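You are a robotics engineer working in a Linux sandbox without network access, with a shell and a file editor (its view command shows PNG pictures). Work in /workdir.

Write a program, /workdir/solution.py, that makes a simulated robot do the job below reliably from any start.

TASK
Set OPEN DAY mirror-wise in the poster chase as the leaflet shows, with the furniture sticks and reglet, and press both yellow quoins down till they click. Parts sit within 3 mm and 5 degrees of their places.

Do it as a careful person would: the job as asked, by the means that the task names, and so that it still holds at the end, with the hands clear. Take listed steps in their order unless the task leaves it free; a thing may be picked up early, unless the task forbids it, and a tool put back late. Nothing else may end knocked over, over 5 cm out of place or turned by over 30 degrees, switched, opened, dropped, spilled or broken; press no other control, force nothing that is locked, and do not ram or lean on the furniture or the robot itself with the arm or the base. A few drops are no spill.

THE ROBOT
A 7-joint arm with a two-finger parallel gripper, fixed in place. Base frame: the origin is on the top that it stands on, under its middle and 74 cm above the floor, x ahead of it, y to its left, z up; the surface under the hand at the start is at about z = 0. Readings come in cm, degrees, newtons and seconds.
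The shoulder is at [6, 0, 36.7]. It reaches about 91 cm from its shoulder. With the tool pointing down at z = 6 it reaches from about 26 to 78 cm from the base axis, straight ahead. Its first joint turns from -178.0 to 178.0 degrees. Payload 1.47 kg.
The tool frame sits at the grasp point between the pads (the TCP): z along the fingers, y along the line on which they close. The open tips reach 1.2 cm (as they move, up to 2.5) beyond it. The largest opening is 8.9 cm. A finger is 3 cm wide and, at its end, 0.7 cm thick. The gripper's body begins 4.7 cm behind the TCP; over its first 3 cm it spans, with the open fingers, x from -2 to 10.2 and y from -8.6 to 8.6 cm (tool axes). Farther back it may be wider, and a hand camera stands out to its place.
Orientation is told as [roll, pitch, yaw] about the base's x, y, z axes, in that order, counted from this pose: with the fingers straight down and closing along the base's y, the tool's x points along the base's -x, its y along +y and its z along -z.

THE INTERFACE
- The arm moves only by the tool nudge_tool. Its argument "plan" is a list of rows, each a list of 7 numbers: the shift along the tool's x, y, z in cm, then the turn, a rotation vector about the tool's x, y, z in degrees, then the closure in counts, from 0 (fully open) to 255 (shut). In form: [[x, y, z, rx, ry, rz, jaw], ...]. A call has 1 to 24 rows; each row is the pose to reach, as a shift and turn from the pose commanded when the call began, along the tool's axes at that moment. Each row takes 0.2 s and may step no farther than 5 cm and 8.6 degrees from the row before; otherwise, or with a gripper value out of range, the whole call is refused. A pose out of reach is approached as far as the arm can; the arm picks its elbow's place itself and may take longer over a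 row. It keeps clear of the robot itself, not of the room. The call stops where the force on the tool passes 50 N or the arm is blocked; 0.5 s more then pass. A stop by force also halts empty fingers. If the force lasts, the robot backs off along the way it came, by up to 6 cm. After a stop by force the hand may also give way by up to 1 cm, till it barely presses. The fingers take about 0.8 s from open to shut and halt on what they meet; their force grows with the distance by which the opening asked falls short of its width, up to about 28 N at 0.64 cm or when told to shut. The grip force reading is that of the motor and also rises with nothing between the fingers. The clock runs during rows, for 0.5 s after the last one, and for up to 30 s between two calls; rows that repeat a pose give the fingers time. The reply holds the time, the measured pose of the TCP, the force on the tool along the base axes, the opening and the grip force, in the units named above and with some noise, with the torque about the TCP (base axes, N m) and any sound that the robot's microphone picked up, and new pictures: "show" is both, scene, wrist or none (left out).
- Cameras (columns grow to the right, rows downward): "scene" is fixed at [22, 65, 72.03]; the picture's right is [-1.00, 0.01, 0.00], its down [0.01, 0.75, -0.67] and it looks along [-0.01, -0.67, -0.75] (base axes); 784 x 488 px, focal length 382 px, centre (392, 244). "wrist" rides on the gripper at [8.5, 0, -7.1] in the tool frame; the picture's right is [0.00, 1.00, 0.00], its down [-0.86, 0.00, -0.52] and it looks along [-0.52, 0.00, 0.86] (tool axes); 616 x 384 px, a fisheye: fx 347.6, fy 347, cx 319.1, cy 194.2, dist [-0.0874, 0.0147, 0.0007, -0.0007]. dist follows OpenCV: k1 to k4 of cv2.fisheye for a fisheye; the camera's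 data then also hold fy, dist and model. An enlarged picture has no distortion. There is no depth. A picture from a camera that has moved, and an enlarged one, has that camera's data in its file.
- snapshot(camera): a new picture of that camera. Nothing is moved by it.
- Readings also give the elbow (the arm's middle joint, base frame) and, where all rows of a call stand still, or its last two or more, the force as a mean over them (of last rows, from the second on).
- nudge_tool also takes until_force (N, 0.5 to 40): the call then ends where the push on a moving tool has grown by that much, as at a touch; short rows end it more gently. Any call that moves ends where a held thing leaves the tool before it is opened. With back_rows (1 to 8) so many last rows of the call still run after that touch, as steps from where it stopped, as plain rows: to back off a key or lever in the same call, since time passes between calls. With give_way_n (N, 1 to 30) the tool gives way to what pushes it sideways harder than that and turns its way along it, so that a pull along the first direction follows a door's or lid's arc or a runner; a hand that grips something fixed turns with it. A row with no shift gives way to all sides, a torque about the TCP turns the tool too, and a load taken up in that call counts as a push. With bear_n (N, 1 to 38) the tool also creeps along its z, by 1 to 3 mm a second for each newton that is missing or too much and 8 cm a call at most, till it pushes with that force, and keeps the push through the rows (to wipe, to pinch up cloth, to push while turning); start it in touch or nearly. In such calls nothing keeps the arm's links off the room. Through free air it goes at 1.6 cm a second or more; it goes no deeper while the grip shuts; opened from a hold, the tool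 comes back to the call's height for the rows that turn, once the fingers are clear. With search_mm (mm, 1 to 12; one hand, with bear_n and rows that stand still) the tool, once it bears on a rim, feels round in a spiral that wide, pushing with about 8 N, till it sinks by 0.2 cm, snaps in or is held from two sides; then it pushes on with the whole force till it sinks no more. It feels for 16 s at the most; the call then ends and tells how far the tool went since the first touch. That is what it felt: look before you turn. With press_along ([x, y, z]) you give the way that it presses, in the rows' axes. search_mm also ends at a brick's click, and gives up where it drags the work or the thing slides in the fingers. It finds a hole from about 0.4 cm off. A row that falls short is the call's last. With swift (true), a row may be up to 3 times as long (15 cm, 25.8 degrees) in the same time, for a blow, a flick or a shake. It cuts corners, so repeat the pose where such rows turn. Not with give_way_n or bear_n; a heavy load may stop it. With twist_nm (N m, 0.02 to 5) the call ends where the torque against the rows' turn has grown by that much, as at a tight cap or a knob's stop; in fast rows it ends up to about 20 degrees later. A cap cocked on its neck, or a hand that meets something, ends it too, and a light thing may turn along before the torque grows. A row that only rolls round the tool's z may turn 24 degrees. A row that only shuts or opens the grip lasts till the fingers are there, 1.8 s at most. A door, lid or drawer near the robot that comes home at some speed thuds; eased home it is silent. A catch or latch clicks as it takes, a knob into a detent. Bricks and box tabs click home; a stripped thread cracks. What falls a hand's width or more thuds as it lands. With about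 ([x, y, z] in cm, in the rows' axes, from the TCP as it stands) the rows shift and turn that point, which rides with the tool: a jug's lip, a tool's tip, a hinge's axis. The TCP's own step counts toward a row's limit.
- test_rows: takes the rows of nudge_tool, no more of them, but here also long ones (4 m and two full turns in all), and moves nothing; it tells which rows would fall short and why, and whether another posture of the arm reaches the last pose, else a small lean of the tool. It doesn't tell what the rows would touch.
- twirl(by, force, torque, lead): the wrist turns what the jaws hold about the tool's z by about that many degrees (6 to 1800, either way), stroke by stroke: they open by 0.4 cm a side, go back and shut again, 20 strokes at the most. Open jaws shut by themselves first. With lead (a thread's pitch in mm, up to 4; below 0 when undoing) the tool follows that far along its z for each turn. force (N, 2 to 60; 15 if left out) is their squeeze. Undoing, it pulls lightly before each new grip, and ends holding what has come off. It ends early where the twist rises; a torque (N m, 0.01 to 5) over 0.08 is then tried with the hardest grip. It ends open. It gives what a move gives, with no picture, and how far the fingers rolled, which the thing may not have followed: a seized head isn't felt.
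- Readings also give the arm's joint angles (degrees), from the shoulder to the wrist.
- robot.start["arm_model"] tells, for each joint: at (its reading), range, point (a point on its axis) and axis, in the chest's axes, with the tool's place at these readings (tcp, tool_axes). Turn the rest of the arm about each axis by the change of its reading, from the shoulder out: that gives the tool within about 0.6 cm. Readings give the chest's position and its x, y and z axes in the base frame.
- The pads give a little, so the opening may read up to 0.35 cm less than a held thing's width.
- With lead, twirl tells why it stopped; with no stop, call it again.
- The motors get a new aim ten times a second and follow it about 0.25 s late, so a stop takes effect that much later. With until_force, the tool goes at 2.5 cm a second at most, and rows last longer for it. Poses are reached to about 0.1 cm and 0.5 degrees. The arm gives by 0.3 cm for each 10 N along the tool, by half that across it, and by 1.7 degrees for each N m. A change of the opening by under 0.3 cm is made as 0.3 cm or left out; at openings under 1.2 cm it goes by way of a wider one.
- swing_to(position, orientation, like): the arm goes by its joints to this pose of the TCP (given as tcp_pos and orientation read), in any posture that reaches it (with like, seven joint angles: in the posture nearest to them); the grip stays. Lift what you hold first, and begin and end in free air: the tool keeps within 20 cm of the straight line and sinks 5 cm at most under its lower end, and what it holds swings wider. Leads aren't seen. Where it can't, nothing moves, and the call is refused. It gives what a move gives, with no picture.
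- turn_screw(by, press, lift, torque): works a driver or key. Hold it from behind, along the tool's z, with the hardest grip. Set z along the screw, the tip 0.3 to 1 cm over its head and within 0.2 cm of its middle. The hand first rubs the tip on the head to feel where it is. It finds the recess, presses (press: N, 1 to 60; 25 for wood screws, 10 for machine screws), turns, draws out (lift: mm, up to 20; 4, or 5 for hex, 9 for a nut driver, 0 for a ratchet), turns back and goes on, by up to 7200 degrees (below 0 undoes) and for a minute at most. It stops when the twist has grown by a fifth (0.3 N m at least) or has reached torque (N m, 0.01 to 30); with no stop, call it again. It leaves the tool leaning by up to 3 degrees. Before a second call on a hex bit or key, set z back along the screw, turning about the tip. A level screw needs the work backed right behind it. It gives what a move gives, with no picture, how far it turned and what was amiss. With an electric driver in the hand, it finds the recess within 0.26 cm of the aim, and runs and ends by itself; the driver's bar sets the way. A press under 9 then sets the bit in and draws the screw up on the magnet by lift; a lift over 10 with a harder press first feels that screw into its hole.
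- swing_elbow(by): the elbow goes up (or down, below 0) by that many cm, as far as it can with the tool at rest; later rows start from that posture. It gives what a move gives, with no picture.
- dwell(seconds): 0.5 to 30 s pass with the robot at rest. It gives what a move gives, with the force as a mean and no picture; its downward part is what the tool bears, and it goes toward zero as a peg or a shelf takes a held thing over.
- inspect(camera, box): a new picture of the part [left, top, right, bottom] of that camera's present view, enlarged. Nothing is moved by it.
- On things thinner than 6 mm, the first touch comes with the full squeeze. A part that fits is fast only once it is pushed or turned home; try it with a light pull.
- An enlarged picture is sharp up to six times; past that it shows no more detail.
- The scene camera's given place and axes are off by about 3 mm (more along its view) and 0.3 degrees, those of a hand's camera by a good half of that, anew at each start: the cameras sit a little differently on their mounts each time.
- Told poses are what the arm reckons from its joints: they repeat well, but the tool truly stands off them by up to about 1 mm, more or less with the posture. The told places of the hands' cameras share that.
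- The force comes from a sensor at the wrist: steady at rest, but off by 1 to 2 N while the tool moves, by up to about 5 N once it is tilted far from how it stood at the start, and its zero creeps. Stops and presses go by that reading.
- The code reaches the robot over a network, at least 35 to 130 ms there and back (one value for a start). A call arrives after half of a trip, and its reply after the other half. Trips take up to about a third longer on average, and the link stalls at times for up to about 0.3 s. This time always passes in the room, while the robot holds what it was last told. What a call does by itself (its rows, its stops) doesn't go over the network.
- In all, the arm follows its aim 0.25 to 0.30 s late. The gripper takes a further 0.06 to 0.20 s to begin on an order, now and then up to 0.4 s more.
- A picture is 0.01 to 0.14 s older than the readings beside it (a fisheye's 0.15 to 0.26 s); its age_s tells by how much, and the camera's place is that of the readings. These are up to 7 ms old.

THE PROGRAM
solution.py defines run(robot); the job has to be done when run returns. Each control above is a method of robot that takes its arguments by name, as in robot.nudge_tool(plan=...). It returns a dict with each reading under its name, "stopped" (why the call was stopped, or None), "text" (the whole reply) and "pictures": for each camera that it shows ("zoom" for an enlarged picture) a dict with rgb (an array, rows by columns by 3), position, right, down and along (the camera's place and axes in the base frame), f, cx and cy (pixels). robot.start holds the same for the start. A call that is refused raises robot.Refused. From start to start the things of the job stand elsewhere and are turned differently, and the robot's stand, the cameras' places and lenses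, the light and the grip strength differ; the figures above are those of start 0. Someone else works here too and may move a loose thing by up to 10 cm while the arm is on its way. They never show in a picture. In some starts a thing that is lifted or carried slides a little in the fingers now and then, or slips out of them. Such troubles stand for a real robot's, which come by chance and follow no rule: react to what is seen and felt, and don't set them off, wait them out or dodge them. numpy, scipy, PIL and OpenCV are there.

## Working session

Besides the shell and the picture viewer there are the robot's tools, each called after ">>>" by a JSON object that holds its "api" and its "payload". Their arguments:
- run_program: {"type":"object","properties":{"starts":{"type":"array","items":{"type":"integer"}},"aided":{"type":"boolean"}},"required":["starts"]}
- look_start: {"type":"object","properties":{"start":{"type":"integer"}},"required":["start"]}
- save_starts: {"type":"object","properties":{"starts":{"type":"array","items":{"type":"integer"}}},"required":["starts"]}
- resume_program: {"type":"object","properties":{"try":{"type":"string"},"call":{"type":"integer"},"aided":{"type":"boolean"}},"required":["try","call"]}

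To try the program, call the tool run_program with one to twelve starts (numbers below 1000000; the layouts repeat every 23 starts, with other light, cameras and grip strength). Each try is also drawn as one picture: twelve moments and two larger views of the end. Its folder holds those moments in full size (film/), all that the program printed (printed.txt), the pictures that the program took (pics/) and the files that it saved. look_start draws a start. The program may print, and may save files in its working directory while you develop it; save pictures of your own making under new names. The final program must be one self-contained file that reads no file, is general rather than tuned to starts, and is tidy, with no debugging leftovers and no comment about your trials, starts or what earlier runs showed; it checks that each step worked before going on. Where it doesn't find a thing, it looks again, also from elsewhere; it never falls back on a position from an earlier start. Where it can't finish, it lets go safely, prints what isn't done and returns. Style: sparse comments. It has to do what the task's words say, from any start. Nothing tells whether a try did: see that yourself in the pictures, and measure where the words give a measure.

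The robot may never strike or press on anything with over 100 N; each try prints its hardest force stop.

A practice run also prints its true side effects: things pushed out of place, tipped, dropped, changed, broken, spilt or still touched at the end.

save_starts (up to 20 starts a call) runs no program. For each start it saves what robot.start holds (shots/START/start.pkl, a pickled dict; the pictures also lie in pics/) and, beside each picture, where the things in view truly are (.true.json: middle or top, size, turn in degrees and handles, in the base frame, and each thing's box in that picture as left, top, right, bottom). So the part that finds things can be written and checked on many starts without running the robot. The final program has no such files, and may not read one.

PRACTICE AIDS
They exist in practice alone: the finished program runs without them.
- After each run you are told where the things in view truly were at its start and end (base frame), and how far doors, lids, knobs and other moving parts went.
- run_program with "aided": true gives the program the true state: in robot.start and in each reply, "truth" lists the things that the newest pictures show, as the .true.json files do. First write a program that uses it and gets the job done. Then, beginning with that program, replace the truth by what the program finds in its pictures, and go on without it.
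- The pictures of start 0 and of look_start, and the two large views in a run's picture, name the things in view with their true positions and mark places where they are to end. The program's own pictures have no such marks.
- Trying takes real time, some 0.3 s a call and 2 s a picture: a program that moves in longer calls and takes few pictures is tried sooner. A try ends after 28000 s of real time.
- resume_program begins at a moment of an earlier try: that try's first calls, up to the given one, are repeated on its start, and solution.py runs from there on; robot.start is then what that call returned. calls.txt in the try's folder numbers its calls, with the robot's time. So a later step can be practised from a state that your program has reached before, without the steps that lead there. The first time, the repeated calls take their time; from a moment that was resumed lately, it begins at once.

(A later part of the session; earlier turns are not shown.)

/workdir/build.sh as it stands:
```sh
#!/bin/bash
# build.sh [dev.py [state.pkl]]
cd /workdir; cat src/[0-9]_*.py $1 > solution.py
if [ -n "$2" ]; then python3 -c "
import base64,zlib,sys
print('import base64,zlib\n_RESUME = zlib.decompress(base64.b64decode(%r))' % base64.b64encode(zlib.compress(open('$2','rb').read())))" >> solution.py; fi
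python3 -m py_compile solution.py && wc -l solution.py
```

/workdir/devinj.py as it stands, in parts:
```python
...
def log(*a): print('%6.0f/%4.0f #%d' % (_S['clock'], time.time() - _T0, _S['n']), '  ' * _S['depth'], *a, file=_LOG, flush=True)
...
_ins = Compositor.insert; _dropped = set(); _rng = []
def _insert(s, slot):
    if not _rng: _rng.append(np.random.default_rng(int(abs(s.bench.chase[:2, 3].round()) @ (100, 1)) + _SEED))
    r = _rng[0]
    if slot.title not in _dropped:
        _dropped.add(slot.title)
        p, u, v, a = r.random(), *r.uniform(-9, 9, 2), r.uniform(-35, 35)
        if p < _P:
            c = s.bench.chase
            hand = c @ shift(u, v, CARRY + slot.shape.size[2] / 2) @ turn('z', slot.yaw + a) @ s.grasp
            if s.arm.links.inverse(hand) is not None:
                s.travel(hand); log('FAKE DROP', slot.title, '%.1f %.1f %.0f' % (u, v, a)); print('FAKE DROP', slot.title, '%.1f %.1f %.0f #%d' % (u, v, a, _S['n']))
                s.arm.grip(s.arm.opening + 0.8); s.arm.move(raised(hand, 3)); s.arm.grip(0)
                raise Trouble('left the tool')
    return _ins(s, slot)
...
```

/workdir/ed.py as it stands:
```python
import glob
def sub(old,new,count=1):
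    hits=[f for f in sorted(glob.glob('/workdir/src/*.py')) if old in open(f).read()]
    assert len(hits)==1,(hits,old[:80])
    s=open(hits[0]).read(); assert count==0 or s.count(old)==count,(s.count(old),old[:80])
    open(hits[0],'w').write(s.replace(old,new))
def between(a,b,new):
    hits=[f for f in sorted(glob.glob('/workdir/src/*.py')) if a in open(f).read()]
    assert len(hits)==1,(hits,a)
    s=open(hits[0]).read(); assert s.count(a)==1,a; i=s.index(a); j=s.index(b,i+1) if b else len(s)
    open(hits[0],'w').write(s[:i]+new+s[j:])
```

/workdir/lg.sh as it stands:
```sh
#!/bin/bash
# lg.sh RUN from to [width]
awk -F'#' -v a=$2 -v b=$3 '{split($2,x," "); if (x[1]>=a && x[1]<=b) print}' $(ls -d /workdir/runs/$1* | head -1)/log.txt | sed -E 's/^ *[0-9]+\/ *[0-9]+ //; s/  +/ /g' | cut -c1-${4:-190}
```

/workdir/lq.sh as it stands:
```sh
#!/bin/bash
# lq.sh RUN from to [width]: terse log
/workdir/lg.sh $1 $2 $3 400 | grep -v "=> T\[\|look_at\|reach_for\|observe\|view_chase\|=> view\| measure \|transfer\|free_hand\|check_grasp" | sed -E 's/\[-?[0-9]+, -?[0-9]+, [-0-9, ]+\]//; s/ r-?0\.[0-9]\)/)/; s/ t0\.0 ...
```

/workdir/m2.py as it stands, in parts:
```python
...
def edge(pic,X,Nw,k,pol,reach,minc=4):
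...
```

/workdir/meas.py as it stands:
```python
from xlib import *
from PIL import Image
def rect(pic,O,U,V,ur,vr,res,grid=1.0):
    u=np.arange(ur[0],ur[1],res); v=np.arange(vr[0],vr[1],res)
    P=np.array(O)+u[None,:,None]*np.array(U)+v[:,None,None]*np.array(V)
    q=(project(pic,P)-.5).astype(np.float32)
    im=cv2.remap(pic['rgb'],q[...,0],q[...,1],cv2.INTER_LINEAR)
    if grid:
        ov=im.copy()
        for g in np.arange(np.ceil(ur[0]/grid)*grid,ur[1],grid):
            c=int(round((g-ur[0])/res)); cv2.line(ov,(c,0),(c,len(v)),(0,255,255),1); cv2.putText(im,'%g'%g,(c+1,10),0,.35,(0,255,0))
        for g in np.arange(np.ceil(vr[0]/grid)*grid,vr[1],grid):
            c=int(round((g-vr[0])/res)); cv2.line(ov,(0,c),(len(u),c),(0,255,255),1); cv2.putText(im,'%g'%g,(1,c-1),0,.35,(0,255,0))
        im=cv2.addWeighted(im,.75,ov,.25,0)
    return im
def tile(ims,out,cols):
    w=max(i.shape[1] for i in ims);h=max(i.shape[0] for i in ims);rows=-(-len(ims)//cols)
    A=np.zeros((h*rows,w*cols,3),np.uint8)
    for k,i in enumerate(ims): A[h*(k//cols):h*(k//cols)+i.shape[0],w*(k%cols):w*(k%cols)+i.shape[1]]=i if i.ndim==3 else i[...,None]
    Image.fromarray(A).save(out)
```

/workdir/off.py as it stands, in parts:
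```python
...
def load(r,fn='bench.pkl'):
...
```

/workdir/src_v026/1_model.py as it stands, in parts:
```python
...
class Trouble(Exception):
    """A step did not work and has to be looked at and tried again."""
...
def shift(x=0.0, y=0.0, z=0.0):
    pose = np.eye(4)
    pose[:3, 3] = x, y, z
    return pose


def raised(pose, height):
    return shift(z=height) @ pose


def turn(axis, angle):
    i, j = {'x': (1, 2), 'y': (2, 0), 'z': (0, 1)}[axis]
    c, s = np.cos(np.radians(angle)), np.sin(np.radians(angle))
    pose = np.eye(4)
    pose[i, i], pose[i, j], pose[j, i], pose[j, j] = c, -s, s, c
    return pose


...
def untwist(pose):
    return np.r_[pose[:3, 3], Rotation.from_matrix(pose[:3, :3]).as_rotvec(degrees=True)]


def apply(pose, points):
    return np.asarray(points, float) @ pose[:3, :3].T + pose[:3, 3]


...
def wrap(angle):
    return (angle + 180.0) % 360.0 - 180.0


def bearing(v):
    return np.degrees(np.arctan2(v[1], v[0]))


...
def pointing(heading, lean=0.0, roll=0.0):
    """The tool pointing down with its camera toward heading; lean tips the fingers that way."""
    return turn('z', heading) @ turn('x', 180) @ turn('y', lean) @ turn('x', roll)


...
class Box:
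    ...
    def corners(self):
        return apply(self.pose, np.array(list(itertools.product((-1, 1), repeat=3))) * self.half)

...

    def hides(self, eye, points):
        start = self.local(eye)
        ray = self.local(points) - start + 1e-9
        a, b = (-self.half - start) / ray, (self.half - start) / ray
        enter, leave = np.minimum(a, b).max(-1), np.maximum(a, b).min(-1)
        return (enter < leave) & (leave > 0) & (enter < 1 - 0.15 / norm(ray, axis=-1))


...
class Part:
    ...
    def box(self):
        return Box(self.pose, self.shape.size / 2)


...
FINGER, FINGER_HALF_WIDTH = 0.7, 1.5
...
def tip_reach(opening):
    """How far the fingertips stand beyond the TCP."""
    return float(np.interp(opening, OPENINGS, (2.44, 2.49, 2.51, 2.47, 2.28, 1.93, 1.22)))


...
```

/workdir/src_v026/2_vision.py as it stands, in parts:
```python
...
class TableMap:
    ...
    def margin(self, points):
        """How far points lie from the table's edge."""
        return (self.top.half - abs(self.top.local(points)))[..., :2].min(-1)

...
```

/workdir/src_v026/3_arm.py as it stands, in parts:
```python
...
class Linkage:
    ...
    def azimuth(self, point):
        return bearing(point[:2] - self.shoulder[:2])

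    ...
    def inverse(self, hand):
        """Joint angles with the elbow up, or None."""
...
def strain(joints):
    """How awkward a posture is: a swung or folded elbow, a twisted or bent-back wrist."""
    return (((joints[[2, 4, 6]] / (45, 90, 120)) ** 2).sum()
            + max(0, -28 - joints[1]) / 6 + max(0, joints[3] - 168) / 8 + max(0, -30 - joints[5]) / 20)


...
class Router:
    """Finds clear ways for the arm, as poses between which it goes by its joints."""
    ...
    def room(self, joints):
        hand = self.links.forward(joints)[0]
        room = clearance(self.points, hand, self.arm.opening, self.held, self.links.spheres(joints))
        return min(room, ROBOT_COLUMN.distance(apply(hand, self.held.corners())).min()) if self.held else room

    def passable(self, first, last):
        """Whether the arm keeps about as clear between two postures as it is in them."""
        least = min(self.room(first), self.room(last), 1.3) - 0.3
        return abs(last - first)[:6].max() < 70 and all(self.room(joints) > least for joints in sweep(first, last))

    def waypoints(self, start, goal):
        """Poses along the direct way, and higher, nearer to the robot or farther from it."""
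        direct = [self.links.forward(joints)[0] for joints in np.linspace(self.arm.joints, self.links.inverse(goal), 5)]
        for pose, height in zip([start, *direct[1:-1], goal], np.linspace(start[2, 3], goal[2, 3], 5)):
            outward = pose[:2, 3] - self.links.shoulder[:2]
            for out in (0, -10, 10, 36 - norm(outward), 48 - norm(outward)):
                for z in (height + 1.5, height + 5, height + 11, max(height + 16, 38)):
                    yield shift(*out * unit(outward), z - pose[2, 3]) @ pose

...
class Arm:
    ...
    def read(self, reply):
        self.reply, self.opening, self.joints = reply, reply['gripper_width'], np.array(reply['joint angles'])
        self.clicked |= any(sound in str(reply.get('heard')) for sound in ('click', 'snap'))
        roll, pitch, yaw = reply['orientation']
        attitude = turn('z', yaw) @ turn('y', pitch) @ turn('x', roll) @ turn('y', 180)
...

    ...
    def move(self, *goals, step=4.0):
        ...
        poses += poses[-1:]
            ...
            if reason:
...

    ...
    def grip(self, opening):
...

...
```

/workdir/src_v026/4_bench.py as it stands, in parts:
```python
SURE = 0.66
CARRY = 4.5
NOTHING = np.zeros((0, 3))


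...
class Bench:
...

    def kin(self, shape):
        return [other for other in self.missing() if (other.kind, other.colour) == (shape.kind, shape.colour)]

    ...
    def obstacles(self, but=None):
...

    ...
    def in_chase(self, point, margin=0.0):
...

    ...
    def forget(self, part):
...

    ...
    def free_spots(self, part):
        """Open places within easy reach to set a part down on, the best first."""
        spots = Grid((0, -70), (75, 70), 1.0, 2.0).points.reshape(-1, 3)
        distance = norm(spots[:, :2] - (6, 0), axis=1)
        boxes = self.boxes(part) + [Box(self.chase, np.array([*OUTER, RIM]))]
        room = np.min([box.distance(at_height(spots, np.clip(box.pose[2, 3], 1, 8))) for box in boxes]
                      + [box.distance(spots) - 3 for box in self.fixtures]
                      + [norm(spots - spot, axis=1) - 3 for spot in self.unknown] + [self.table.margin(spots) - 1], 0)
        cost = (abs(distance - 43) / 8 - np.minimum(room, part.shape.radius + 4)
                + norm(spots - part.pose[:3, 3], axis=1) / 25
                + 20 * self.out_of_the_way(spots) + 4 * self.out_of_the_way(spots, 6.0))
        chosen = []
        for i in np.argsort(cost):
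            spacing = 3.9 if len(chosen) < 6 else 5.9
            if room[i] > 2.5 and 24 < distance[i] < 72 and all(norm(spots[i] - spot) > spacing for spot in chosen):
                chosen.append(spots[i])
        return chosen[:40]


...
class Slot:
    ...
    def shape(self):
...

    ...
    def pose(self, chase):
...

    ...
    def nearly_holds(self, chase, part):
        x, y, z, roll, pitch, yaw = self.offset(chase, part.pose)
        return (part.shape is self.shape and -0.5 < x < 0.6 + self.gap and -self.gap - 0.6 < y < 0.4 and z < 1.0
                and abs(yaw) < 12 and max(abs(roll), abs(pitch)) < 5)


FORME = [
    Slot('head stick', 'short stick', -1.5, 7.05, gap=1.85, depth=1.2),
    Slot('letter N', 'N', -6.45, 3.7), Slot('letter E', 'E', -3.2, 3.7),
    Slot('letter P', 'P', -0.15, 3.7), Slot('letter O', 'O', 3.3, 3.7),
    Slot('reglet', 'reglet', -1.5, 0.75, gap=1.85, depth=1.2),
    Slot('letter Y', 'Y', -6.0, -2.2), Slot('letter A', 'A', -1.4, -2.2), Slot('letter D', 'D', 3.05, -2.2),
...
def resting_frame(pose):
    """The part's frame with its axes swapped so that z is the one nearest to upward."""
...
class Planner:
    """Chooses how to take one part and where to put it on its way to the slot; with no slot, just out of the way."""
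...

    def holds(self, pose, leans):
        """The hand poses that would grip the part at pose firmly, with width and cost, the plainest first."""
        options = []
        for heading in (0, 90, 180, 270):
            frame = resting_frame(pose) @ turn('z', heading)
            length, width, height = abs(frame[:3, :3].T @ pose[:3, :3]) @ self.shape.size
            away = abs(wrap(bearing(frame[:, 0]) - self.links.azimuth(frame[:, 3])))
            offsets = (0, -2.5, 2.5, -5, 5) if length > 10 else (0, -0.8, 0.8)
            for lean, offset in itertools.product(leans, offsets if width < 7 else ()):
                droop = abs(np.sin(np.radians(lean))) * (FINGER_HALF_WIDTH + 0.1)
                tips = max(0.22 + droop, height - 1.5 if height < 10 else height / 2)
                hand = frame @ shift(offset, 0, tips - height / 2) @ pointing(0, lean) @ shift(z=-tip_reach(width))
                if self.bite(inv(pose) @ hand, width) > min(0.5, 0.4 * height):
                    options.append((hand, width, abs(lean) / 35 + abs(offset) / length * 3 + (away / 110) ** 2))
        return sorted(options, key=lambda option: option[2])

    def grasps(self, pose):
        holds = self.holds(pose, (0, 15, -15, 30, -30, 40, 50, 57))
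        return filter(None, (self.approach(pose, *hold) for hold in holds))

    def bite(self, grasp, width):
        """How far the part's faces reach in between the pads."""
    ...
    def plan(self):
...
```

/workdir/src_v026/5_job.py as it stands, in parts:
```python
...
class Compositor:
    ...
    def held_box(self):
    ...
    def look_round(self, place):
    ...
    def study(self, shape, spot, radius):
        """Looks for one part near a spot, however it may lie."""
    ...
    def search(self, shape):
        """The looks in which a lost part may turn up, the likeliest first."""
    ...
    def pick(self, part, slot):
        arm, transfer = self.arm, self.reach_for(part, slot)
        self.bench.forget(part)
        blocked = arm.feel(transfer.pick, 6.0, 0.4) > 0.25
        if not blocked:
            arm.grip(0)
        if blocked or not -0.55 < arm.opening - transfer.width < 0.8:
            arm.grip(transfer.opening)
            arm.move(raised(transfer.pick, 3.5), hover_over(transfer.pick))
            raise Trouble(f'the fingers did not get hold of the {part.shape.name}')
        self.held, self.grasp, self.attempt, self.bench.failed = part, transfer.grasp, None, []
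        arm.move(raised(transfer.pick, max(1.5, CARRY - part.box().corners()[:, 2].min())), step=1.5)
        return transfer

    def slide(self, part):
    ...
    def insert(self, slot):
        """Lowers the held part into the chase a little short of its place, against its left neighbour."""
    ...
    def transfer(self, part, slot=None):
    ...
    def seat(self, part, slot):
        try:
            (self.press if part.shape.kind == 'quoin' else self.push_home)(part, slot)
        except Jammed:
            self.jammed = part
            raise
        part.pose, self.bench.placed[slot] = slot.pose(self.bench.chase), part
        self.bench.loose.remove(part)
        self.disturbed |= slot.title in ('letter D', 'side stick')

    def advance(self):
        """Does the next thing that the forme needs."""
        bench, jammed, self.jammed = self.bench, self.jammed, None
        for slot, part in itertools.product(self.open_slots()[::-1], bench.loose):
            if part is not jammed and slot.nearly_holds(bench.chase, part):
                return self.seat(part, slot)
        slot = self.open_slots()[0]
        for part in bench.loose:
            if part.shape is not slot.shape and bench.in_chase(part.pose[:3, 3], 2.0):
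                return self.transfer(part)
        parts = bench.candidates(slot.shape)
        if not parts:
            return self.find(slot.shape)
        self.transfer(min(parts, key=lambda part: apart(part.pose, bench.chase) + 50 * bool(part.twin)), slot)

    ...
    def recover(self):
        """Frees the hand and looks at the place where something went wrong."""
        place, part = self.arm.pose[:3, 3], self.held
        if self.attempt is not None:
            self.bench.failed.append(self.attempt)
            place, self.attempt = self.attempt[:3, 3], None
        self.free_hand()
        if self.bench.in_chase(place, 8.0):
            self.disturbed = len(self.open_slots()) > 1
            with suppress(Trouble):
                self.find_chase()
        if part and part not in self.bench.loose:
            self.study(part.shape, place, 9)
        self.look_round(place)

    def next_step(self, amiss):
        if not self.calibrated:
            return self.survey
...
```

View /workdir/my/c.png

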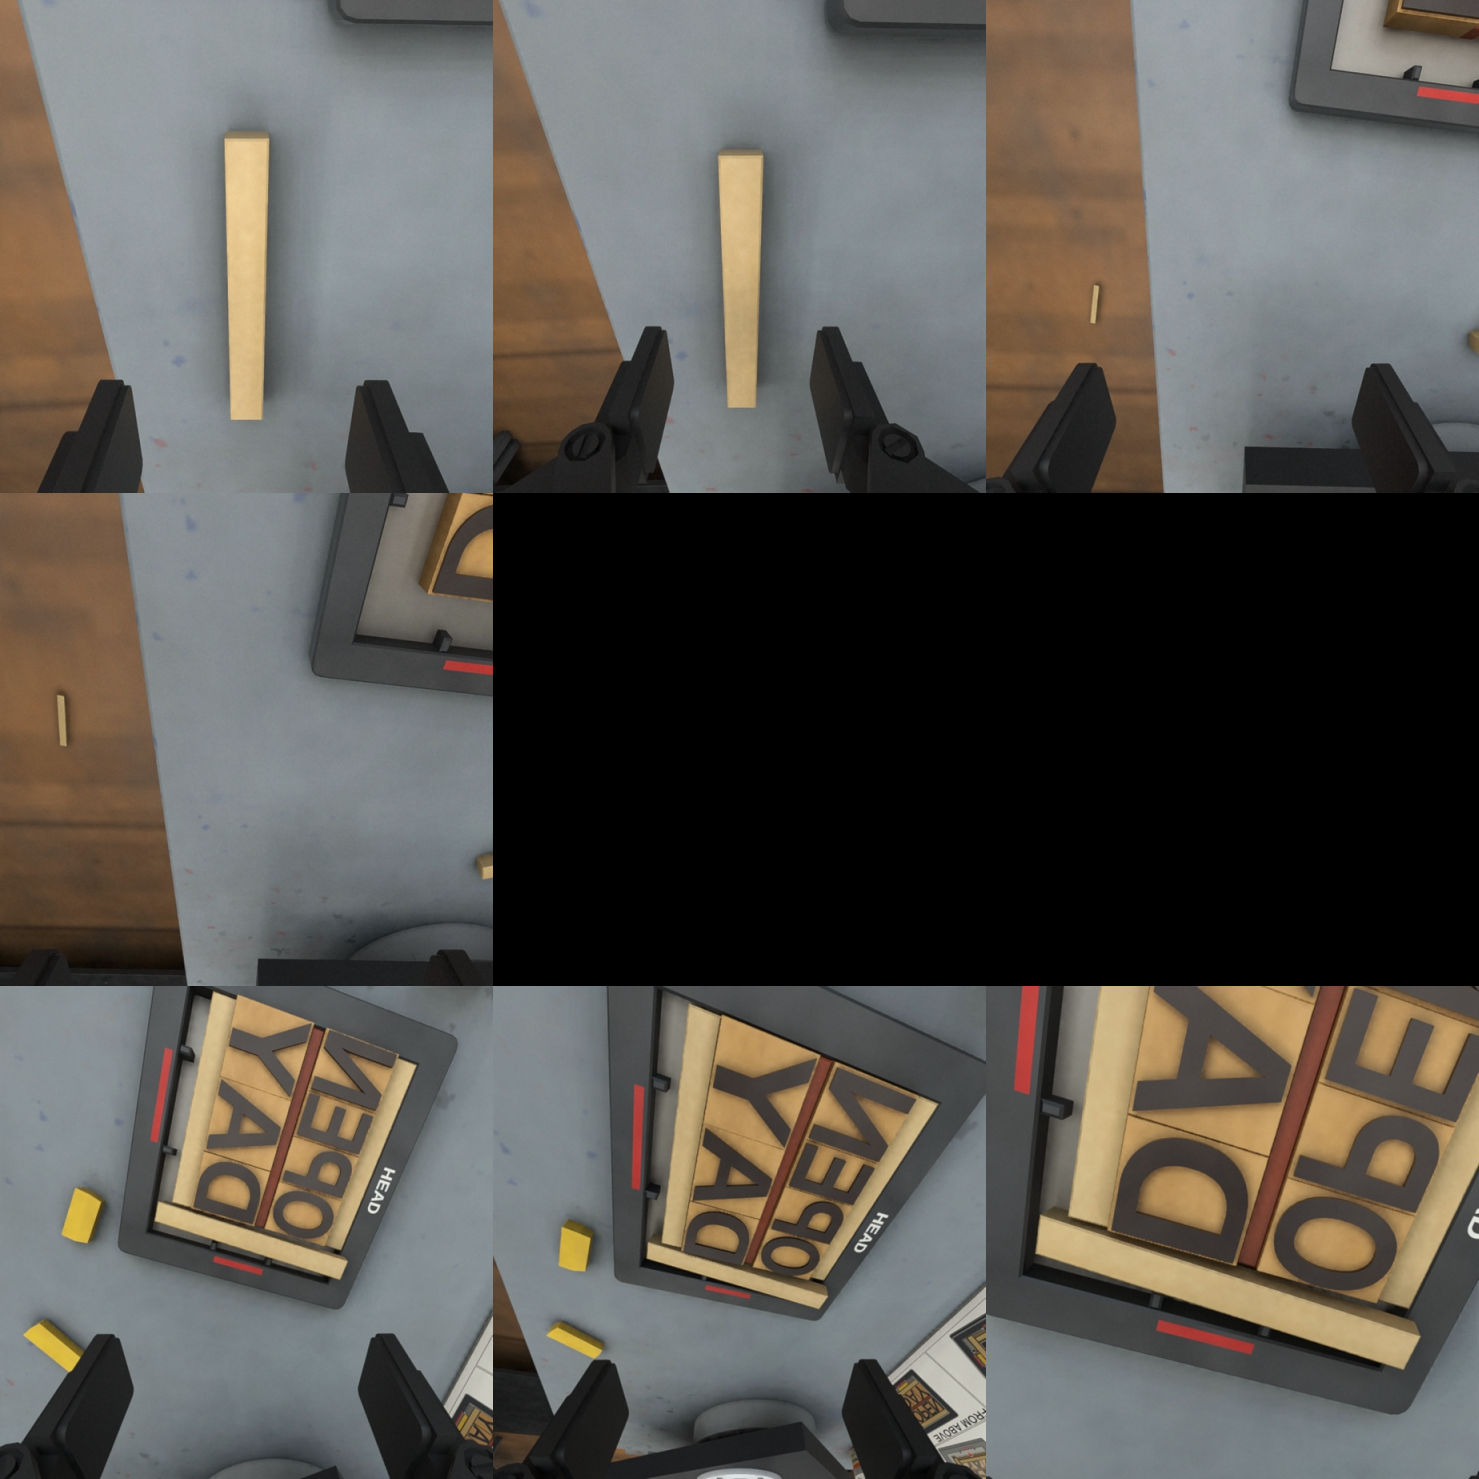

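```bash
cd /workdir && cat > drops2.py <<'EOF'
import glob,re,sys,pickle,numpy as np
exec(open('/workdir/off.py').read().split("if __name__")[0])
for d in sorted(sum([glob.glob(f'/workdir/runs/{p}*') for p in sys.argv[1:]],[])):
    L=open(d+'/log.txt').read().split('\n')
    try: t=load(d.split('/')[-1]).bench.table
    except Exception as e: continue
    for i,l in enumerate(L):
        m=re.search(r' \. (nudge|swing) (\d+) .*?H\(([-\d.]+),([-\d.]+),([-\d.]+) h(\S+) l(\S+)',l)
        if m and 'left the tool' in l:
            p=np.array(m.groups()[2:5],float); h=float(m.group(6))
            w=re.search(r' w (\S+)',l).group(1)
            for k in L[i:i+40]:
                q=re.search(r'locate => \[(\S+) (.*?)[PH]\(([-\d.]+),([-\d.]+),([-\d.]+) (.*)\)',k)
                if q:
                    e=np.array(q.groups()[2:5],float); dd=apply(turn('z',-h),e-p)
                    print(d[-11:],m.group(1),'%-12s'%q.group(2),'z %.1f lean %s w %s'%(p[2],m.group(7),w),'along %.1f across %.1f'%tuple(dd[:2]),q.group(6),'edge %.1f -> %.1f'%(t.margin(p),t.margin(e))); break
                if 'locate => ' in k: print(d[-11:],m.group(1),'none','edge %.1f'%t.margin(p)); break
EOF
OMP_NUM_THREADS=1 python3 drops2.py 015 017 019 02
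```

```text
015_start18 swing A            z 7.6 lean -0.0 w 0.2 along -0.6 across 0.1 y140.1 t0.0 edge 15.2 -> 14.6
015_start36 swing O            z 7.5 lean 50.0 w 0.36 along 1.2 across -0.7 y-19.5 t90.0 edge 20.6 -> 19.4
015_start36 swing reglet       z 7.6 lean 0.3 w 0.0 along -4.4 across -2.9 y103.0 t90.0 edge 32.9 -> 33.1
017_start36 nudge Y            z 7.8 lean 0.1 w 2.65 along 0.4 across 0.3 y78.2 t0.0 edge 27.9 -> 27.7
019_start24 nudge long quoin   z 5.8 lean -0.1 w 0.0 along -0.2 across 0.0 h-156.1 l0.2 r40.8 edge 8.8 -> 8.8
019_start25 swing reglet       z 8.8 lean -15.2 w 0.0 along -7.8 across -6.7 y-52.0 t94.8 edge 32.2 -> 27.5
019_start26 swing P            z 9.1 lean 0.3 w 2.2 along 1.9 across 3.5 y140.4 t0.0 edge 11.3 -> 10.1
019_start26 nudge O            z 7.7 lean -0.2 w 3.36 along 2.1 across 0.1 y-151.3 t0.0 edge 19.2 -> 20.0
019_start26 nudge long stick   z 7.6 lean -15.2 w 0.0 along -0.5 across 0.4 y-5.1 t0.0 edge 24.1 -> 23.7
019_start26 nudge long quoin   z 8.5 lean -0.0 w 0.0 along -0.0 across -0.0 y47.3 t0.0 edge 12.6 -> 12.6
019_start27 swing D            z 8.4 lean 27.1 w 0.56 along 4.7 across -1.4 y-49.5 t0.0 edge 28.4 -> 23.8
019_start31 swing Y            z 7.9 lean 0.6 w 1.33 along -9.8 across 1.6 y126.8 t0.0 edge 21.4 -> 30.7
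019_start31 nudge Y            z 7.8 lean -0.2 w 0.0 along -0.8 across -1.3 y90.5 t0.0 edge 30.7 -> 32.0
019_start31 nudge short stick  z 8.1 lean -0.1 w 0.0 along 0.0 across 0.0 y-45.0 t6.3 edge 21.0 -> 21.0
023_start32 swing short stick  z 7.4 lean 0.1 w 0.0 along 0.2 across 0.1 y-90.3 t0.0 edge 33.4 -> 33.6
023_start32 nudge D            z 7.7 lean 0.2 w 3.73 along -1.5 across -0.2 y-26.3 t0.0 edge 14.4 -> 14.7
023_start32 swing D            z 7.7 lean -0.0 w 0.0 along 3.0 across 3.7 y39.0 t34.2 edge 26.4 -> 22.0
023_start42 nudge A            z 7.8 lean 0.1 w 3.8 along 0.7 across -0.6 y140.4 t0.0 edge 17.4 -> 18.3
023_start42 swing long stick   z 8.4 lean -15.3 w 0.0 along -10.8 across -8.8 y-14.6 t0.0 edge 9.3 -> 10.5
023_start43 swing N            z 7.9 lean 0.1 w 0.48 along 5.9 across 0.6 y-149.6 t3.8 edge 22.1 -> 20.6
026_start13 nudge N            z 7.6 lean 0.2 w 3.55 along 0.0 across 0.1 y26.4 t0.0 edge 28.2 -> 28.1
026_start13 nudge O            z 7.7 lean 0.1 w 2.85 along 0.4 across 0.2 y-144.3 t0.0 edge 18.7 -> 18.3
026_start18 swing short quoin  z 8.5 lean -11.5 w 0.0 along -5.0 across -0.8 y14.3 t90.0 edge 29.5 -> 33.8
027_start37 swing Y            z 7.9 lean -0.0 w 0.6 along -0.8 across 1.2 y61.1 t0.0 edge 8.5 -> 8.7
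027_start37 nudge Y            z 7.8 lean -0.0 w 2.83 along -1.2 across -0.6 y118.8 t0.0 edge 8.8 -> 10.2
027_start45 nudge short stick  z 7.4 lean 0.1 w 0.0 along -0.1 across -0.2 y170.0 t1.2 edge 5.0 -> 5.2
027_start45 swing short stick  z 7.3 lean -0.1 w 0.0 along 0.0 across 0.4 y-3.1 t0.0 edge 25.0 -> 24.6
027_start45 nudge long quoin   z 4.4 lean -30.1 w 3.08 along 1.4 across 0.1 h-149.9 l0.0 r-0.0 edge 7.2 -> 6.1
027_start45 swing short quoin  z 7.1 lean -0.1 w 0.05 along -1.0 across 1.1 y-2.7 t90.0 edge 13.5 -> 14.7
027_start46 swing short stick  z 8.2 lean -0.2 w 0.0 along -2.2 across 1.1 y-0.8 t4.9 edge 12.0 -> 10.8
027_start47 swing P            z 8.7 lean -0.1 w 1.04 along 3.5 across 2.8 y91.8 t90.0 edge 19.3 -> 20.8
027_start50 swing short stick  z 8.5 lean -0.2 w 0.0 along -2.7 across 2.4 y-161.3 t4.9 edge 11.2 -> 8.3
027_start50 swing short stick  z 8.5 lean -0.3 w 0.0 along -0.7 across 1.8 y8.8 t6.1 edge 14.3 -> 12.6
027_start50 swing long stick   z 9.8 lean -0.0 w 0.0 along -0.1 across 2.3 y84.8 t2.7 edge 29.2 -> 29.1
028_start16 nudge N            z 7.8 lean -0.0 w 2.61 along 0.3 across 0.2 y56.1 t0.0 edge 28.3 -> 28.0
028_start48 nudge long stick   z 5.8 lean -3.2 w 0.0 along -0.4 across 0.2 y-135.6 t5.0 edge 21.2 -> 21.5
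028_start56 swing short stick  z 7.4 lean -0.0 w 0.0 along -0.1 across -4.3 y-44.5 t0.0 edge 33.5 -> 29.8
028_start56 nudge A            z 7.8 lean -0.2 w 1.68 along -0.5 across 0.4 y57.4 t0.0 edge 4.2 -> 3.7
028_start66 nudge none edge 6.2
```

```bash
cd /workdir && cat > t_edge.py <<'EOF'
import glob,re,sys,pickle,numpy as np
exec(open('/workdir/off.py').read().split("if __name__")[0])
allm=[]
for d in sorted(sum([glob.glob(f'/workdir/runs/{p}*') for p in sys.argv[1:]],[])):
    L=open(d+'/log.txt').read().split('\n')
    t=load(d.split('/')[-1]).bench.table
    held=False; ms=[]; out=[]
    for l in L:
        m=re.search(r' \. (nudge|swing) (\d+) .*?H\(([-\d.]+),([-\d.]+),([-\d.]+) h',l)
        if m:
            p=np.array(m.groups()[2:5],float)
            if held and m.group(1)=='swing': ms.append((t.margin(p),p[2]))
        if ' pick => ' in l: held=True; ms=[(t.margin(p),p[2])]
        if held and (' release ' in l or 'left the tool' in l):
            held=False; allm.append(ms)
            if min(x[0] for x in ms)<7 or max(x[1] for x in ms)>13: out.append('>'.join('%.0f'%x[0]+('@%.0f'%x[1] if x[1]>11 else '') for x in ms))
    print(d[-11:],out)
print(len(allm),[sum(min(x[0] for x in ms)<k for ms in allm) for k in (0,2,4,6,8,10,12)])
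EOF
OMP_NUM_THREADS=1 python3 t_edge.py 027 028
```

```text
027_start34 ['1>16', '3>16', '2', '6>6']
027_start35 ['3>22', '7>21', '7']
027_start37 ['4>22', '3>16>34', '6>18', '4>6>9', '-0>9', '7']
027_start41 ['6>33', '6>17>20', '4>5', '3']
027_start45 ['14>5', '5>25', '4>23', '7>14', '10>7', '5', '4']
027_start46 ['5>23', '5>9', '7', '7']
027_start47 ['2>25', '6', '6>9']
027_start50 ['3>18', '4>6', '4>28@13>32', '6>6', '4>12@13>32']
028_start16 ['4>16', '2']
028_start48 ['13>6', '7>19>26', '4>23']
028_start52 ['6>18>22', '3>16', '6>26>24', '13>6', '4']
028_start55 ['5>29', '7>25>34', '9>10>7']
028_start56 ['4>22', '4>17', '4>14', '7']
028_start61 ['6>22', '3>18', '4>6', '4', '7>19>33']
028_start62 ['4>16', '2']
028_start63 ['5>25', '4>23', '25>34>18@38>18>18', '5>11', '6>4', '3>20>33']
028_start65 ['4>23', '3>16>23', '6>15', '5>6>11>26', '3>6', '5', '33>7', '4>9>8']
028_start66 []
377 [np.int64(1), np.int64(4), np.int64(25), np.int64(53), np.int64(90), np.int64(133), np.int64(155)]
```

```bash
cd /workdir && cat > e3.py <<'EOF'
import sys; sys.path.insert(0,'/workdir')
from ed import *
sub('''        return (part.shape is self.shape and -0.5 < x < 0.6 + self.gap and -self.gap - 0.6 < y < 0.4 and z < 1.0
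                and abs(yaw) < 12 and max(abs(roll), abs(pitch)) < 5)
''','''        return (part.shape is self.shape and -0.5 < x < 0.6 + self.gap and -self.gap - 0.6 < y < 0.4 and abs(yaw) < 12
                and z < (1.0 if self.shape.kind == 'quoin' else 0.4) and max(abs(roll), abs(pitch)) < 5)
''')
between('''    def holds(self, pose, leans):''','''    def grasps(self, pose):''','''    def holds(self, pose, leans):
        """The hand poses that would grip the part at pose firmly, with width and cost, the plainest first."""
        options, walled_in = [], self.bench.in_chase(pose[:3, 3], 2.0)
        for heading in (0, 90, 180, 270):
            frame = resting_frame(pose) @ turn('z', heading)
            length, width, height = abs(frame[:3, :3].T @ pose[:3, :3]) @ self.shape.size
            away = abs(wrap(bearing(frame[:, 0]) - self.links.azimuth(frame[:, 3])))
            offsets, depths = (0, -2.5, 2.5, -5, 5) if length > 10 else (0, -0.8, 0.8), (1.5,)
            if walled_in:
                offsets, depths = offsets + (0.4 - length / 2, length / 2 - 0.4), (1.5, 0.9, 0.55)
            for lean, offset, depth in itertools.product(leans, offsets if width < 7 else (), depths):
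                droop = abs(np.sin(np.radians(lean))) * (FINGER_HALF_WIDTH + 0.1)
                tips = max(0.22 + droop, height - depth if height < 10 else height / 2)
                hand = frame @ shift(offset, 0, tips - height / 2) @ pointing(0, lean) @ shift(z=-tip_reach(width))
                cost = abs(lean) / 35 + abs(offset) / length * 3 + (away / 110) ** 2 + 3 * (1.5 - depth)
                if self.bite(inv(pose) @ hand, width) > min(0.5, 0.4 * height):
                    options.append((hand, width, cost))
        return sorted(options, key=lambda option: option[2])

''')
sub('''    def hides(self, eye, points):
        """Whether the points are seen against''','''    def inward(self, point, margin):
        """The shift that brings a point that far from the table's edge."""
        local, limit = self.top.local(point)[:2], self.top.half[:2] - margin
        return self.top.pose[:3, :2] @ (np.clip(local, -limit, limit) - local)

    def hides(self, eye, points):
        """Whether the points are seen against''')
sub('''        arm.move(raised(transfer.pick, max(1.5, CARRY - part.box().corners()[:, 2].min())), step=1.5)
        return transfer
''','''        self.lift(transfer.pick, max(1.5, CARRY - part.box().corners()[:, 2].min()))
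        return transfer

    def lift(self, hand, height):
        """Lifts the held part and, as far as there is room, takes it away from the table's edge."""
        arm, router = self.arm, Router(self.arm, self.bench.obstacles(), self.held_box())
        low, high = raised(hand, 0.7 * height), raised(hand, height)
        inland = (shift(*share * self.bench.table.inward(hand[:3, 3], INLAND)) @ high for share in (1.0, 0.5))
        arm.move(low, next((goal for goal in inland if router.open_way(low, goal)), high), step=1.6)
''')
sub('''    def waypoints(self, start, goal):''','''    def open_way(self, start, goal):
        first, last = self.links.inverse(start), self.links.inverse(goal)
        return (first is not None and last is not None and strain(last) < strain(first) + 0.5
                and self.room(last) > 1.5 and self.passable(first, last))

    def waypoints(self, start, goal):''')
sub("CARRY = 4.5\n","CARRY = 4.5\nINLAND = 12.0\n")
sub('''                + norm(spots - part.pose[:3, 3], axis=1) / 25
''','''                + norm(spots - part.pose[:3, 3], axis=1) / 25 + np.maximum(INLAND - self.table.margin(spots), 0) / 3
''')
sub('''        except Jammed:
            self.jammed = part
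            raise
''','''        except Jammed:
            self.jammed = slot
            self.bench.forget(part)
            self.study(part.shape, part.pose[:3, 3], 2)
            raise
''')
sub("if part is not jammed and slot.nearly_holds","if slot is not jammed and slot.nearly_holds")
EOF
python3 e3.py && cat > t_j.py <<'EOF'
exec(open('/workdir/off.py').read().split("if __name__")[0])
c=load('028_start48','state486.pkl'); b=c.bench
p=[q for q in b.loose if q.shape.name=='long stick'][0]
print(FORME[10].offset(b.chase,p.pose))
t=time.time(); T=Planner(c.arm,b,p,FORME[10]).plan(); print(time.time()-t, untwist(inv(FORME[10].pose(b.chase))@T.pick), T.opening, T.grasp)
EOF
OMP_NUM_THREADS=1 python3 t_j.py
```

```text
[ 0.61 -0.49  0.72  2.71 -4.2  -0.82]
0.5189616680145264 [  7.82  -0.72   3.66   1.25 175.75   4.15] 3.400000000000003 [[-1.    0.   -0.    7.4 ]
 [ 0.    1.    0.    0.  ]
 [-0.    0.   -1.    2.41]
 [ 0.    0.    0.    1.  ]]
```

```bash
cd /workdir && ./build.sh dev.py runs/028_start48/state486.pkl
```

```text
2252 solution.py
```

>>> {"api": "resume_program", "payload": {"try": "028_start48", "call": 486}}

```text
start 48: the program ran to its end; ended at 1027 s after 234 calls; force stops 0; side effects: none; picture: runs/029_start48/film.png
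truly, at the start (base frame, cm): poster chase middle [39.4, -19.8, 1.0], turned 135.0 degrees; letter o block middle [56.4, -26.2, 1.2], turned -19.0 degrees; letter p block middle [56.0, -47.8, 1.2], turned 62.0 degrees; letter e block middle [74.5, -42.3, 1.2], turned 54.0 degrees; letter n block middle [52.8, -9.5, 1.2], turned -3.0 degrees; letter d block middle [23.9, -30.0, 1.2], turned -56.0 degrees; letter a block middle [42.8, -56.6, 1.2], turned -55.0 degrees; letter y block middle [41.1, -43.6, 1.2], turned -21.0 degrees; short furniture stick middle [20.0, 10.8, 0.8], turned -167.0 degrees; short furniture stick middle [25.0, -2.1, 0.8], turned 22.0 degrees; thin reglet middle [11.6, -18.2, 0.8], turned 118.0 degrees; long furniture stick middle [19.0, -11.6, 0.8], turned 129.0 degrees; long quoin middle [34.0, 6.3, 0.6], turned -169.0 degrees; short quoin middle [42.7, -4.1, 0.6], turned -146.0 degrees
truly, at the end (base frame, cm): poster chase middle [42.4, -24.8, 1.0], turned 123.0 degrees; letter o block middle [20.0, -22.0, 1.2], turned -57.0 degrees; letter p block middle [39.3, -27.0, 1.6], turned 123.0 degrees; letter e block middle [41.0, -29.5, 1.6], turned 123.0 degrees; letter n block middle [42.8, -32.2, 1.6], turned -57.0 degrees; letter d block middle [33.7, -34.5, 1.2], turned -151.0 degrees; letter a block middle [44.9, -54.6, 1.2], turned -81.0 degrees; letter y block middle [47.6, -28.5, 1.6], turned 123.0 degrees; short furniture stick middle [37.3, -29.9, 1.2], turned 123.0 degrees; short furniture stick middle [30.0, -6.0, 0.8], turned 76.0 degrees; thin reglet middle [42.7, -26.4, 1.2], turned 123.0 degrees; long furniture stick middle [38.4, -22.6, 2.8], turned 164.0 degrees; long quoin middle [34.0, 6.3, 0.6], turned -169.0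 degrees; short quoin middle [42.7, -4.1, 0.6], turned -146.0 degrees; letter b block middle [45.4, -37.7, 1.2], turned 131.0 degrees; letter v block middle [69.2, -36.0, 1.2], turned 137.0 degrees
truly, parts that move: proof press carriage slides from 0 (shut) to 600 (open) mm: 0 at the start, 0 to 0 on the way, 0 at the end
the long stick is not where it was; looking again
the letter O met something on its way down; looking again
the letter O met something on its way down; looking again
the letter O met something on its way down; looking again
the held thing left the tool; the commanded pose is now the measured one; looking again
the letter O met something on its way down; looking again
the letter O met something on its way down; looking again
not done: letter O, letter A, letter D, foot stick, side stick, long quoin, short quoin
too many troubles
done 6/13, clock 1027, real 748, calls 234
```

```bash
cd /workdir && ./lq.sh 029_start48 0 34 200 | grep -v recognise
```

```text
#1 . dwell 0 H(35.15,-16.02,16.90 h-28.5) w 8.88  
#1 advance 
#1 pick long stickP(34.30,-15.64,1.92 y-135.6 t5.0) side stick
#2 . swing 0 H(30.24,-19.07,13.68 h44.8 l-4.1 r2.8) w 8.88  
#3 . nudge 1 H(30.24,-19.08,13.68 h44.7 l-4.1 r2.8) w 5.47  
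#3 sight long stickP(34.30,-15.64,1.92 y-135.6 t5.0)
#4 !! TROUBLE the long stick is not where it was
#4 recover 
#5 . dwell 0 H(30.24,-19.08,13.68 h44.7 l-4.1 r2.8) w 5.47  
#5 find_chase 
#6 . swing 0 H(39.42,-19.79,15.00 h-30.9) w 5.47  
#7 . nudge 1 H(39.41,-19.80,14.99 h-30.9) w 8.88  
#8 fit [-0.02 0.1 0. -0. 0. -0.01] 0.02
#9 . swing 0 H(39.38,-19.84,32.04 h-30.8) w 8.88  
#10 fit [ 0.05 0.05 0. 0. -0. 0.4 ] 0.53
#11 . swing 0 H(42.26,-24.86,15.00 h-34.6) w 8.88  
#12 fit [ 0.02 -0.07 -0.01 0. 0. 0.08] 0.51
#12 look_round [ 29.07 -20.6 4.86]
#13 . swing 0 H(37.86,-28.26,25.14 h-41.9 l-14.8) w 8.88  
#14 review 
#14 misplaced 0.24
#14 find_chase -45
#15 . swing 0 H(42.34,-24.78,14.97 h-79.3) w 8.88  
#16 fit [ 0.01 -0.07 -0. -0. 0. 0.09] 0.60
#16 find_chase 60
#17 . swing 0 H(42.42,-24.82,14.99 h25.9) w 8.88  
#18 fit [ 0.03 0.08 -0. 0. 0. -0.07] 0.60
#18 misplaced => [[letter O None] [letter A None] [letter D None] ..4]
#18 advance 
#18 study O [ 37.42 -24.1 1.54] 9
#19 . swing 0 H(36.19,-22.90,17.91 h-37.5 l10.1) w 8.88  
#21 . swing 0 H(41.96,-27.38,17.09 h-37.4 l-15.1) w 8.88  
#22 locate [view8 view9] O [ 37.42 -24.1 1.54] 9
#22 locate => [0.00 None]
#22 look_round [ 37.42 -24.1 1.54]
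#23 . swing 0 H(37.84,-24.14,27.67 h-37.4 l10.0) w 8.88  
#24 look_round [ 28.42 -24.1 1. ]
#25 . swing 0 H(36.47,-32.51,25.10 h-47.0 l-14.9) w 8.88  
#26 look_round [ 37.42 -15.1 1. ]
#27 . swing 0 H(37.85,-15.04,27.68 h-25.5 l10.1) w 8.88  
#28 look_round [ 37.42 -33.1 1. ]
#29 . swing 0 H(37.83,-33.29,27.72 h-46.5 l9.9) w 8.88  
#30 look_round [ 46.42 -24.1 1. ]
#31 . swing 0 H(46.76,-24.24,27.69 h-30.9 l10.1) w 8.88  
#32 advance 
#32 pick short stickP(47.25,-22.97,1.20 y139.9) None
#33 . swing 0 H(43.49,-19.86,12.11 h-40.1) w 8.88  
#34 . nudge 1 H(43.49,-19.86,12.11 h-40.1) w 5.47  
#34 sight short stickP(47.25,-22.97,1.20 y139.9)
```

```bash
cd /workdir && python3 off.py 029_start48 0.7 1 2 3 4 6 7 && ./lq.sh 029_start48 16 18 170 | grep recognise
```

```text
#16 recognise view6 [ 37.36 -29.94 1.19] => [[0.88 short stick P(37.35,-30.02,1.20 y123.7)]]
#16 recognise view6 [ 42.89 -32.21 1.54] => [[0.81 N P(42.85,-32.23,1.55 y124.0)]]
#16 recognise view6 [ 41.09 -29.5 1.54] => [[0.79 E P(41.07,-29.48,1.55 y123.5)] [0.54 E P(41.47,-30.15,1.55 y-55.4)]]
#16 recognise view6 [ 39.41 -26.96 1.54] => [[0.74 P P(39.38,-26.92,1.55 y123.4)] [0.23 P P(40.11,-26.39,1.55 y-56.1)]]
#16 recognise view6 [ 37.5 -24.09 1.54] => [[0.14 O P(36.25,-25.05,1.55 y123.3)]]
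#16 recognise view6 [ 42.61 -26.45 1.19] => [[0.23 reglet P(42.76,-25.85,1.20 y117.0)]]
#16 recognise view6 [ 47.56 -28.57 1.54] => [[0.87 Y P(47.63,-28.49,1.55 y123.8)] [0.42 Y P(47.80,-28.25,1.55 y-21.5)]]
#16 recognise view6 [ 45.01 -24.74 1.54] => [[0.17 A P(45.01,-25.79,1.55 y-60.0)] [0.14 A P(45.76,-25.79,1.55 y97.5)]]
#16 recognise view6 [ 42.55 -21.03 1.54] => [[0.42 D P(42.92,-20.00,1.55 y-105.9)] [0.41 D P(42.32,-20.07,1.55 y128.9)]]
#16 recognise view6 [ 47.86 -22.97 1.19] => [[0.58 short stick P(47.37,-22.96,1.20 y140.5)]]
#18 recognise view7 [ 37.42 -24.1 1.54] => [[0.11 O P(37.72,-23.20,1.55 y172.5)]]
#18 recognise view7 [ 44.93 -24.76 1.54] => [[0.30 A P(46.06,-24.64,1.55 y-107.6)] [0.29 A P(45.81,-24.40,1.55 y30.5)]]
#18 recognise view7 [ 42.47 -21.05 1.54] => [[0.46 D P(43.40,-19.98,1.55 y50.1)] [0.40 D P(43.53,-20.02,1.55 y-149.1)]]
#18 recognise view7 [ 47.78 -22.99 1.19] => [[0.82 short stick P(47.20,-23.07,1.20 y139.7)]]
```

View /workdir/my/a.png

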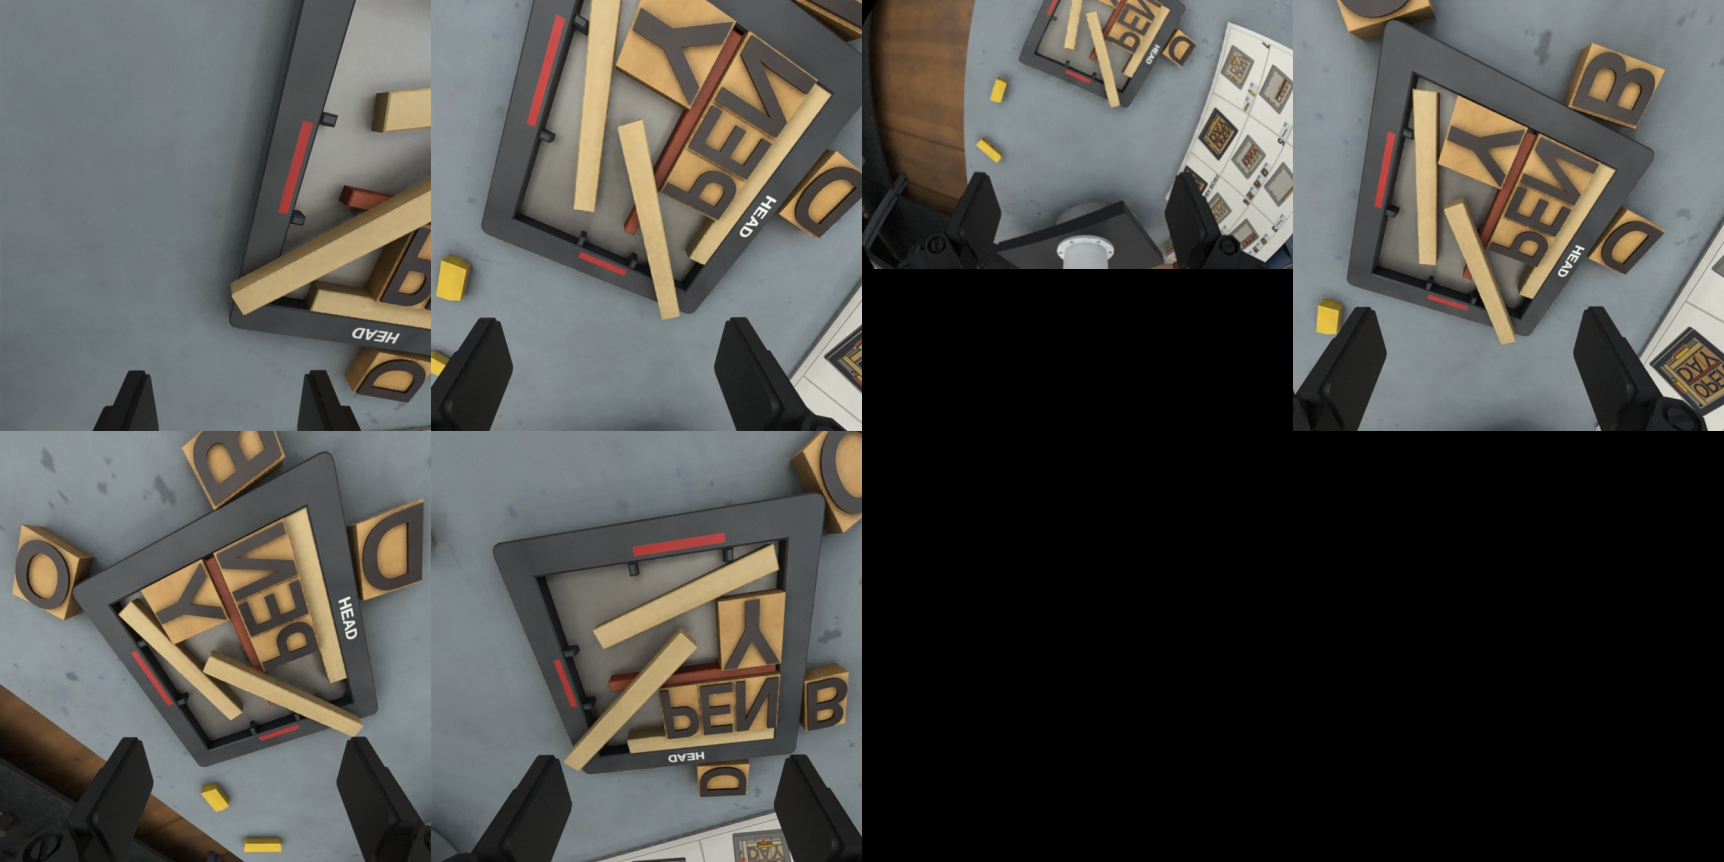

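```bash
cd /workdir && cat > e3.py <<'EOF'
import sys; sys.path.insert(0,'/workdir')
from ed import *
sub('''            self.study(part.shape, place, 9)
        self.look_round(place)
''','''            self.study(part.shape, place, 9)
        self.look_round(place)
        for shape in self.bench.lost_in_chase():
            self.study(shape, self.bench.chase[:3, 3], 11)
''')
sub('''    def kin(self, shape):''','''    def lost_in_chase(self):
        lacking = self.lacking()
        return [shape for shape, place in self.last_seen.items() if shape in lacking and self.in_chase(place, 2.0)]

    def kin(self, shape):''')
EOF
python3 e3.py && cat > inj2.py <<'EOF'
_MAXT = 10
_cg = Compositor.check_grasp; _ins = Compositor.insert; _dropped = set(); _rng = []
def _insert(s, slot):
    _S['slot'] = slot
    return _ins(s, slot)
def _check(s):
    _cg(s); slot = _S['slot']
    if not _rng: _rng.append(np.random.default_rng(int(abs(s.bench.chase[:2, 3].round()) @ (100, 1)) + _SEED))
    r = _rng[0]
    if slot.title not in _dropped:
        _dropped.add(slot.title)
        p, u, v, h = r.random(), *r.uniform(-0.5, 0.5, 2), r.uniform(2.5, 4)
        if p < (0.85 if FORME.index(slot) > 8 else _P):
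            aside = 0.0 if slot.shape.kind == 'quoin' else 0.4
            hand = slot.pose(s.bench.chase) @ shift(aside + u, v - slot.gap, h) @ turn('y', -3.0 * (slot.title == 'side stick')) @ s.grasp
            s.arm.move(hand); log('FAKE DROP', slot.title, '%.1f %.1f %.1f' % (u, v, h)); print('FAKE DROP', slot.title, '#%d' % _S['n'])
            s.arm.grip(s.arm.opening + 0.8); s.arm.move(raised(hand, 3)); s.arm.grip(0)
            raise Trouble('x')
Compositor.insert = _insert; Compositor.check_grasp = _check
_SEED, _P = 0, 0.35
EOF
cat dev.py inj2.py > devinj.py; ./build.sh devinj.py; awk 'length>120' src/*.py
```

```text
2276 solution.py
```

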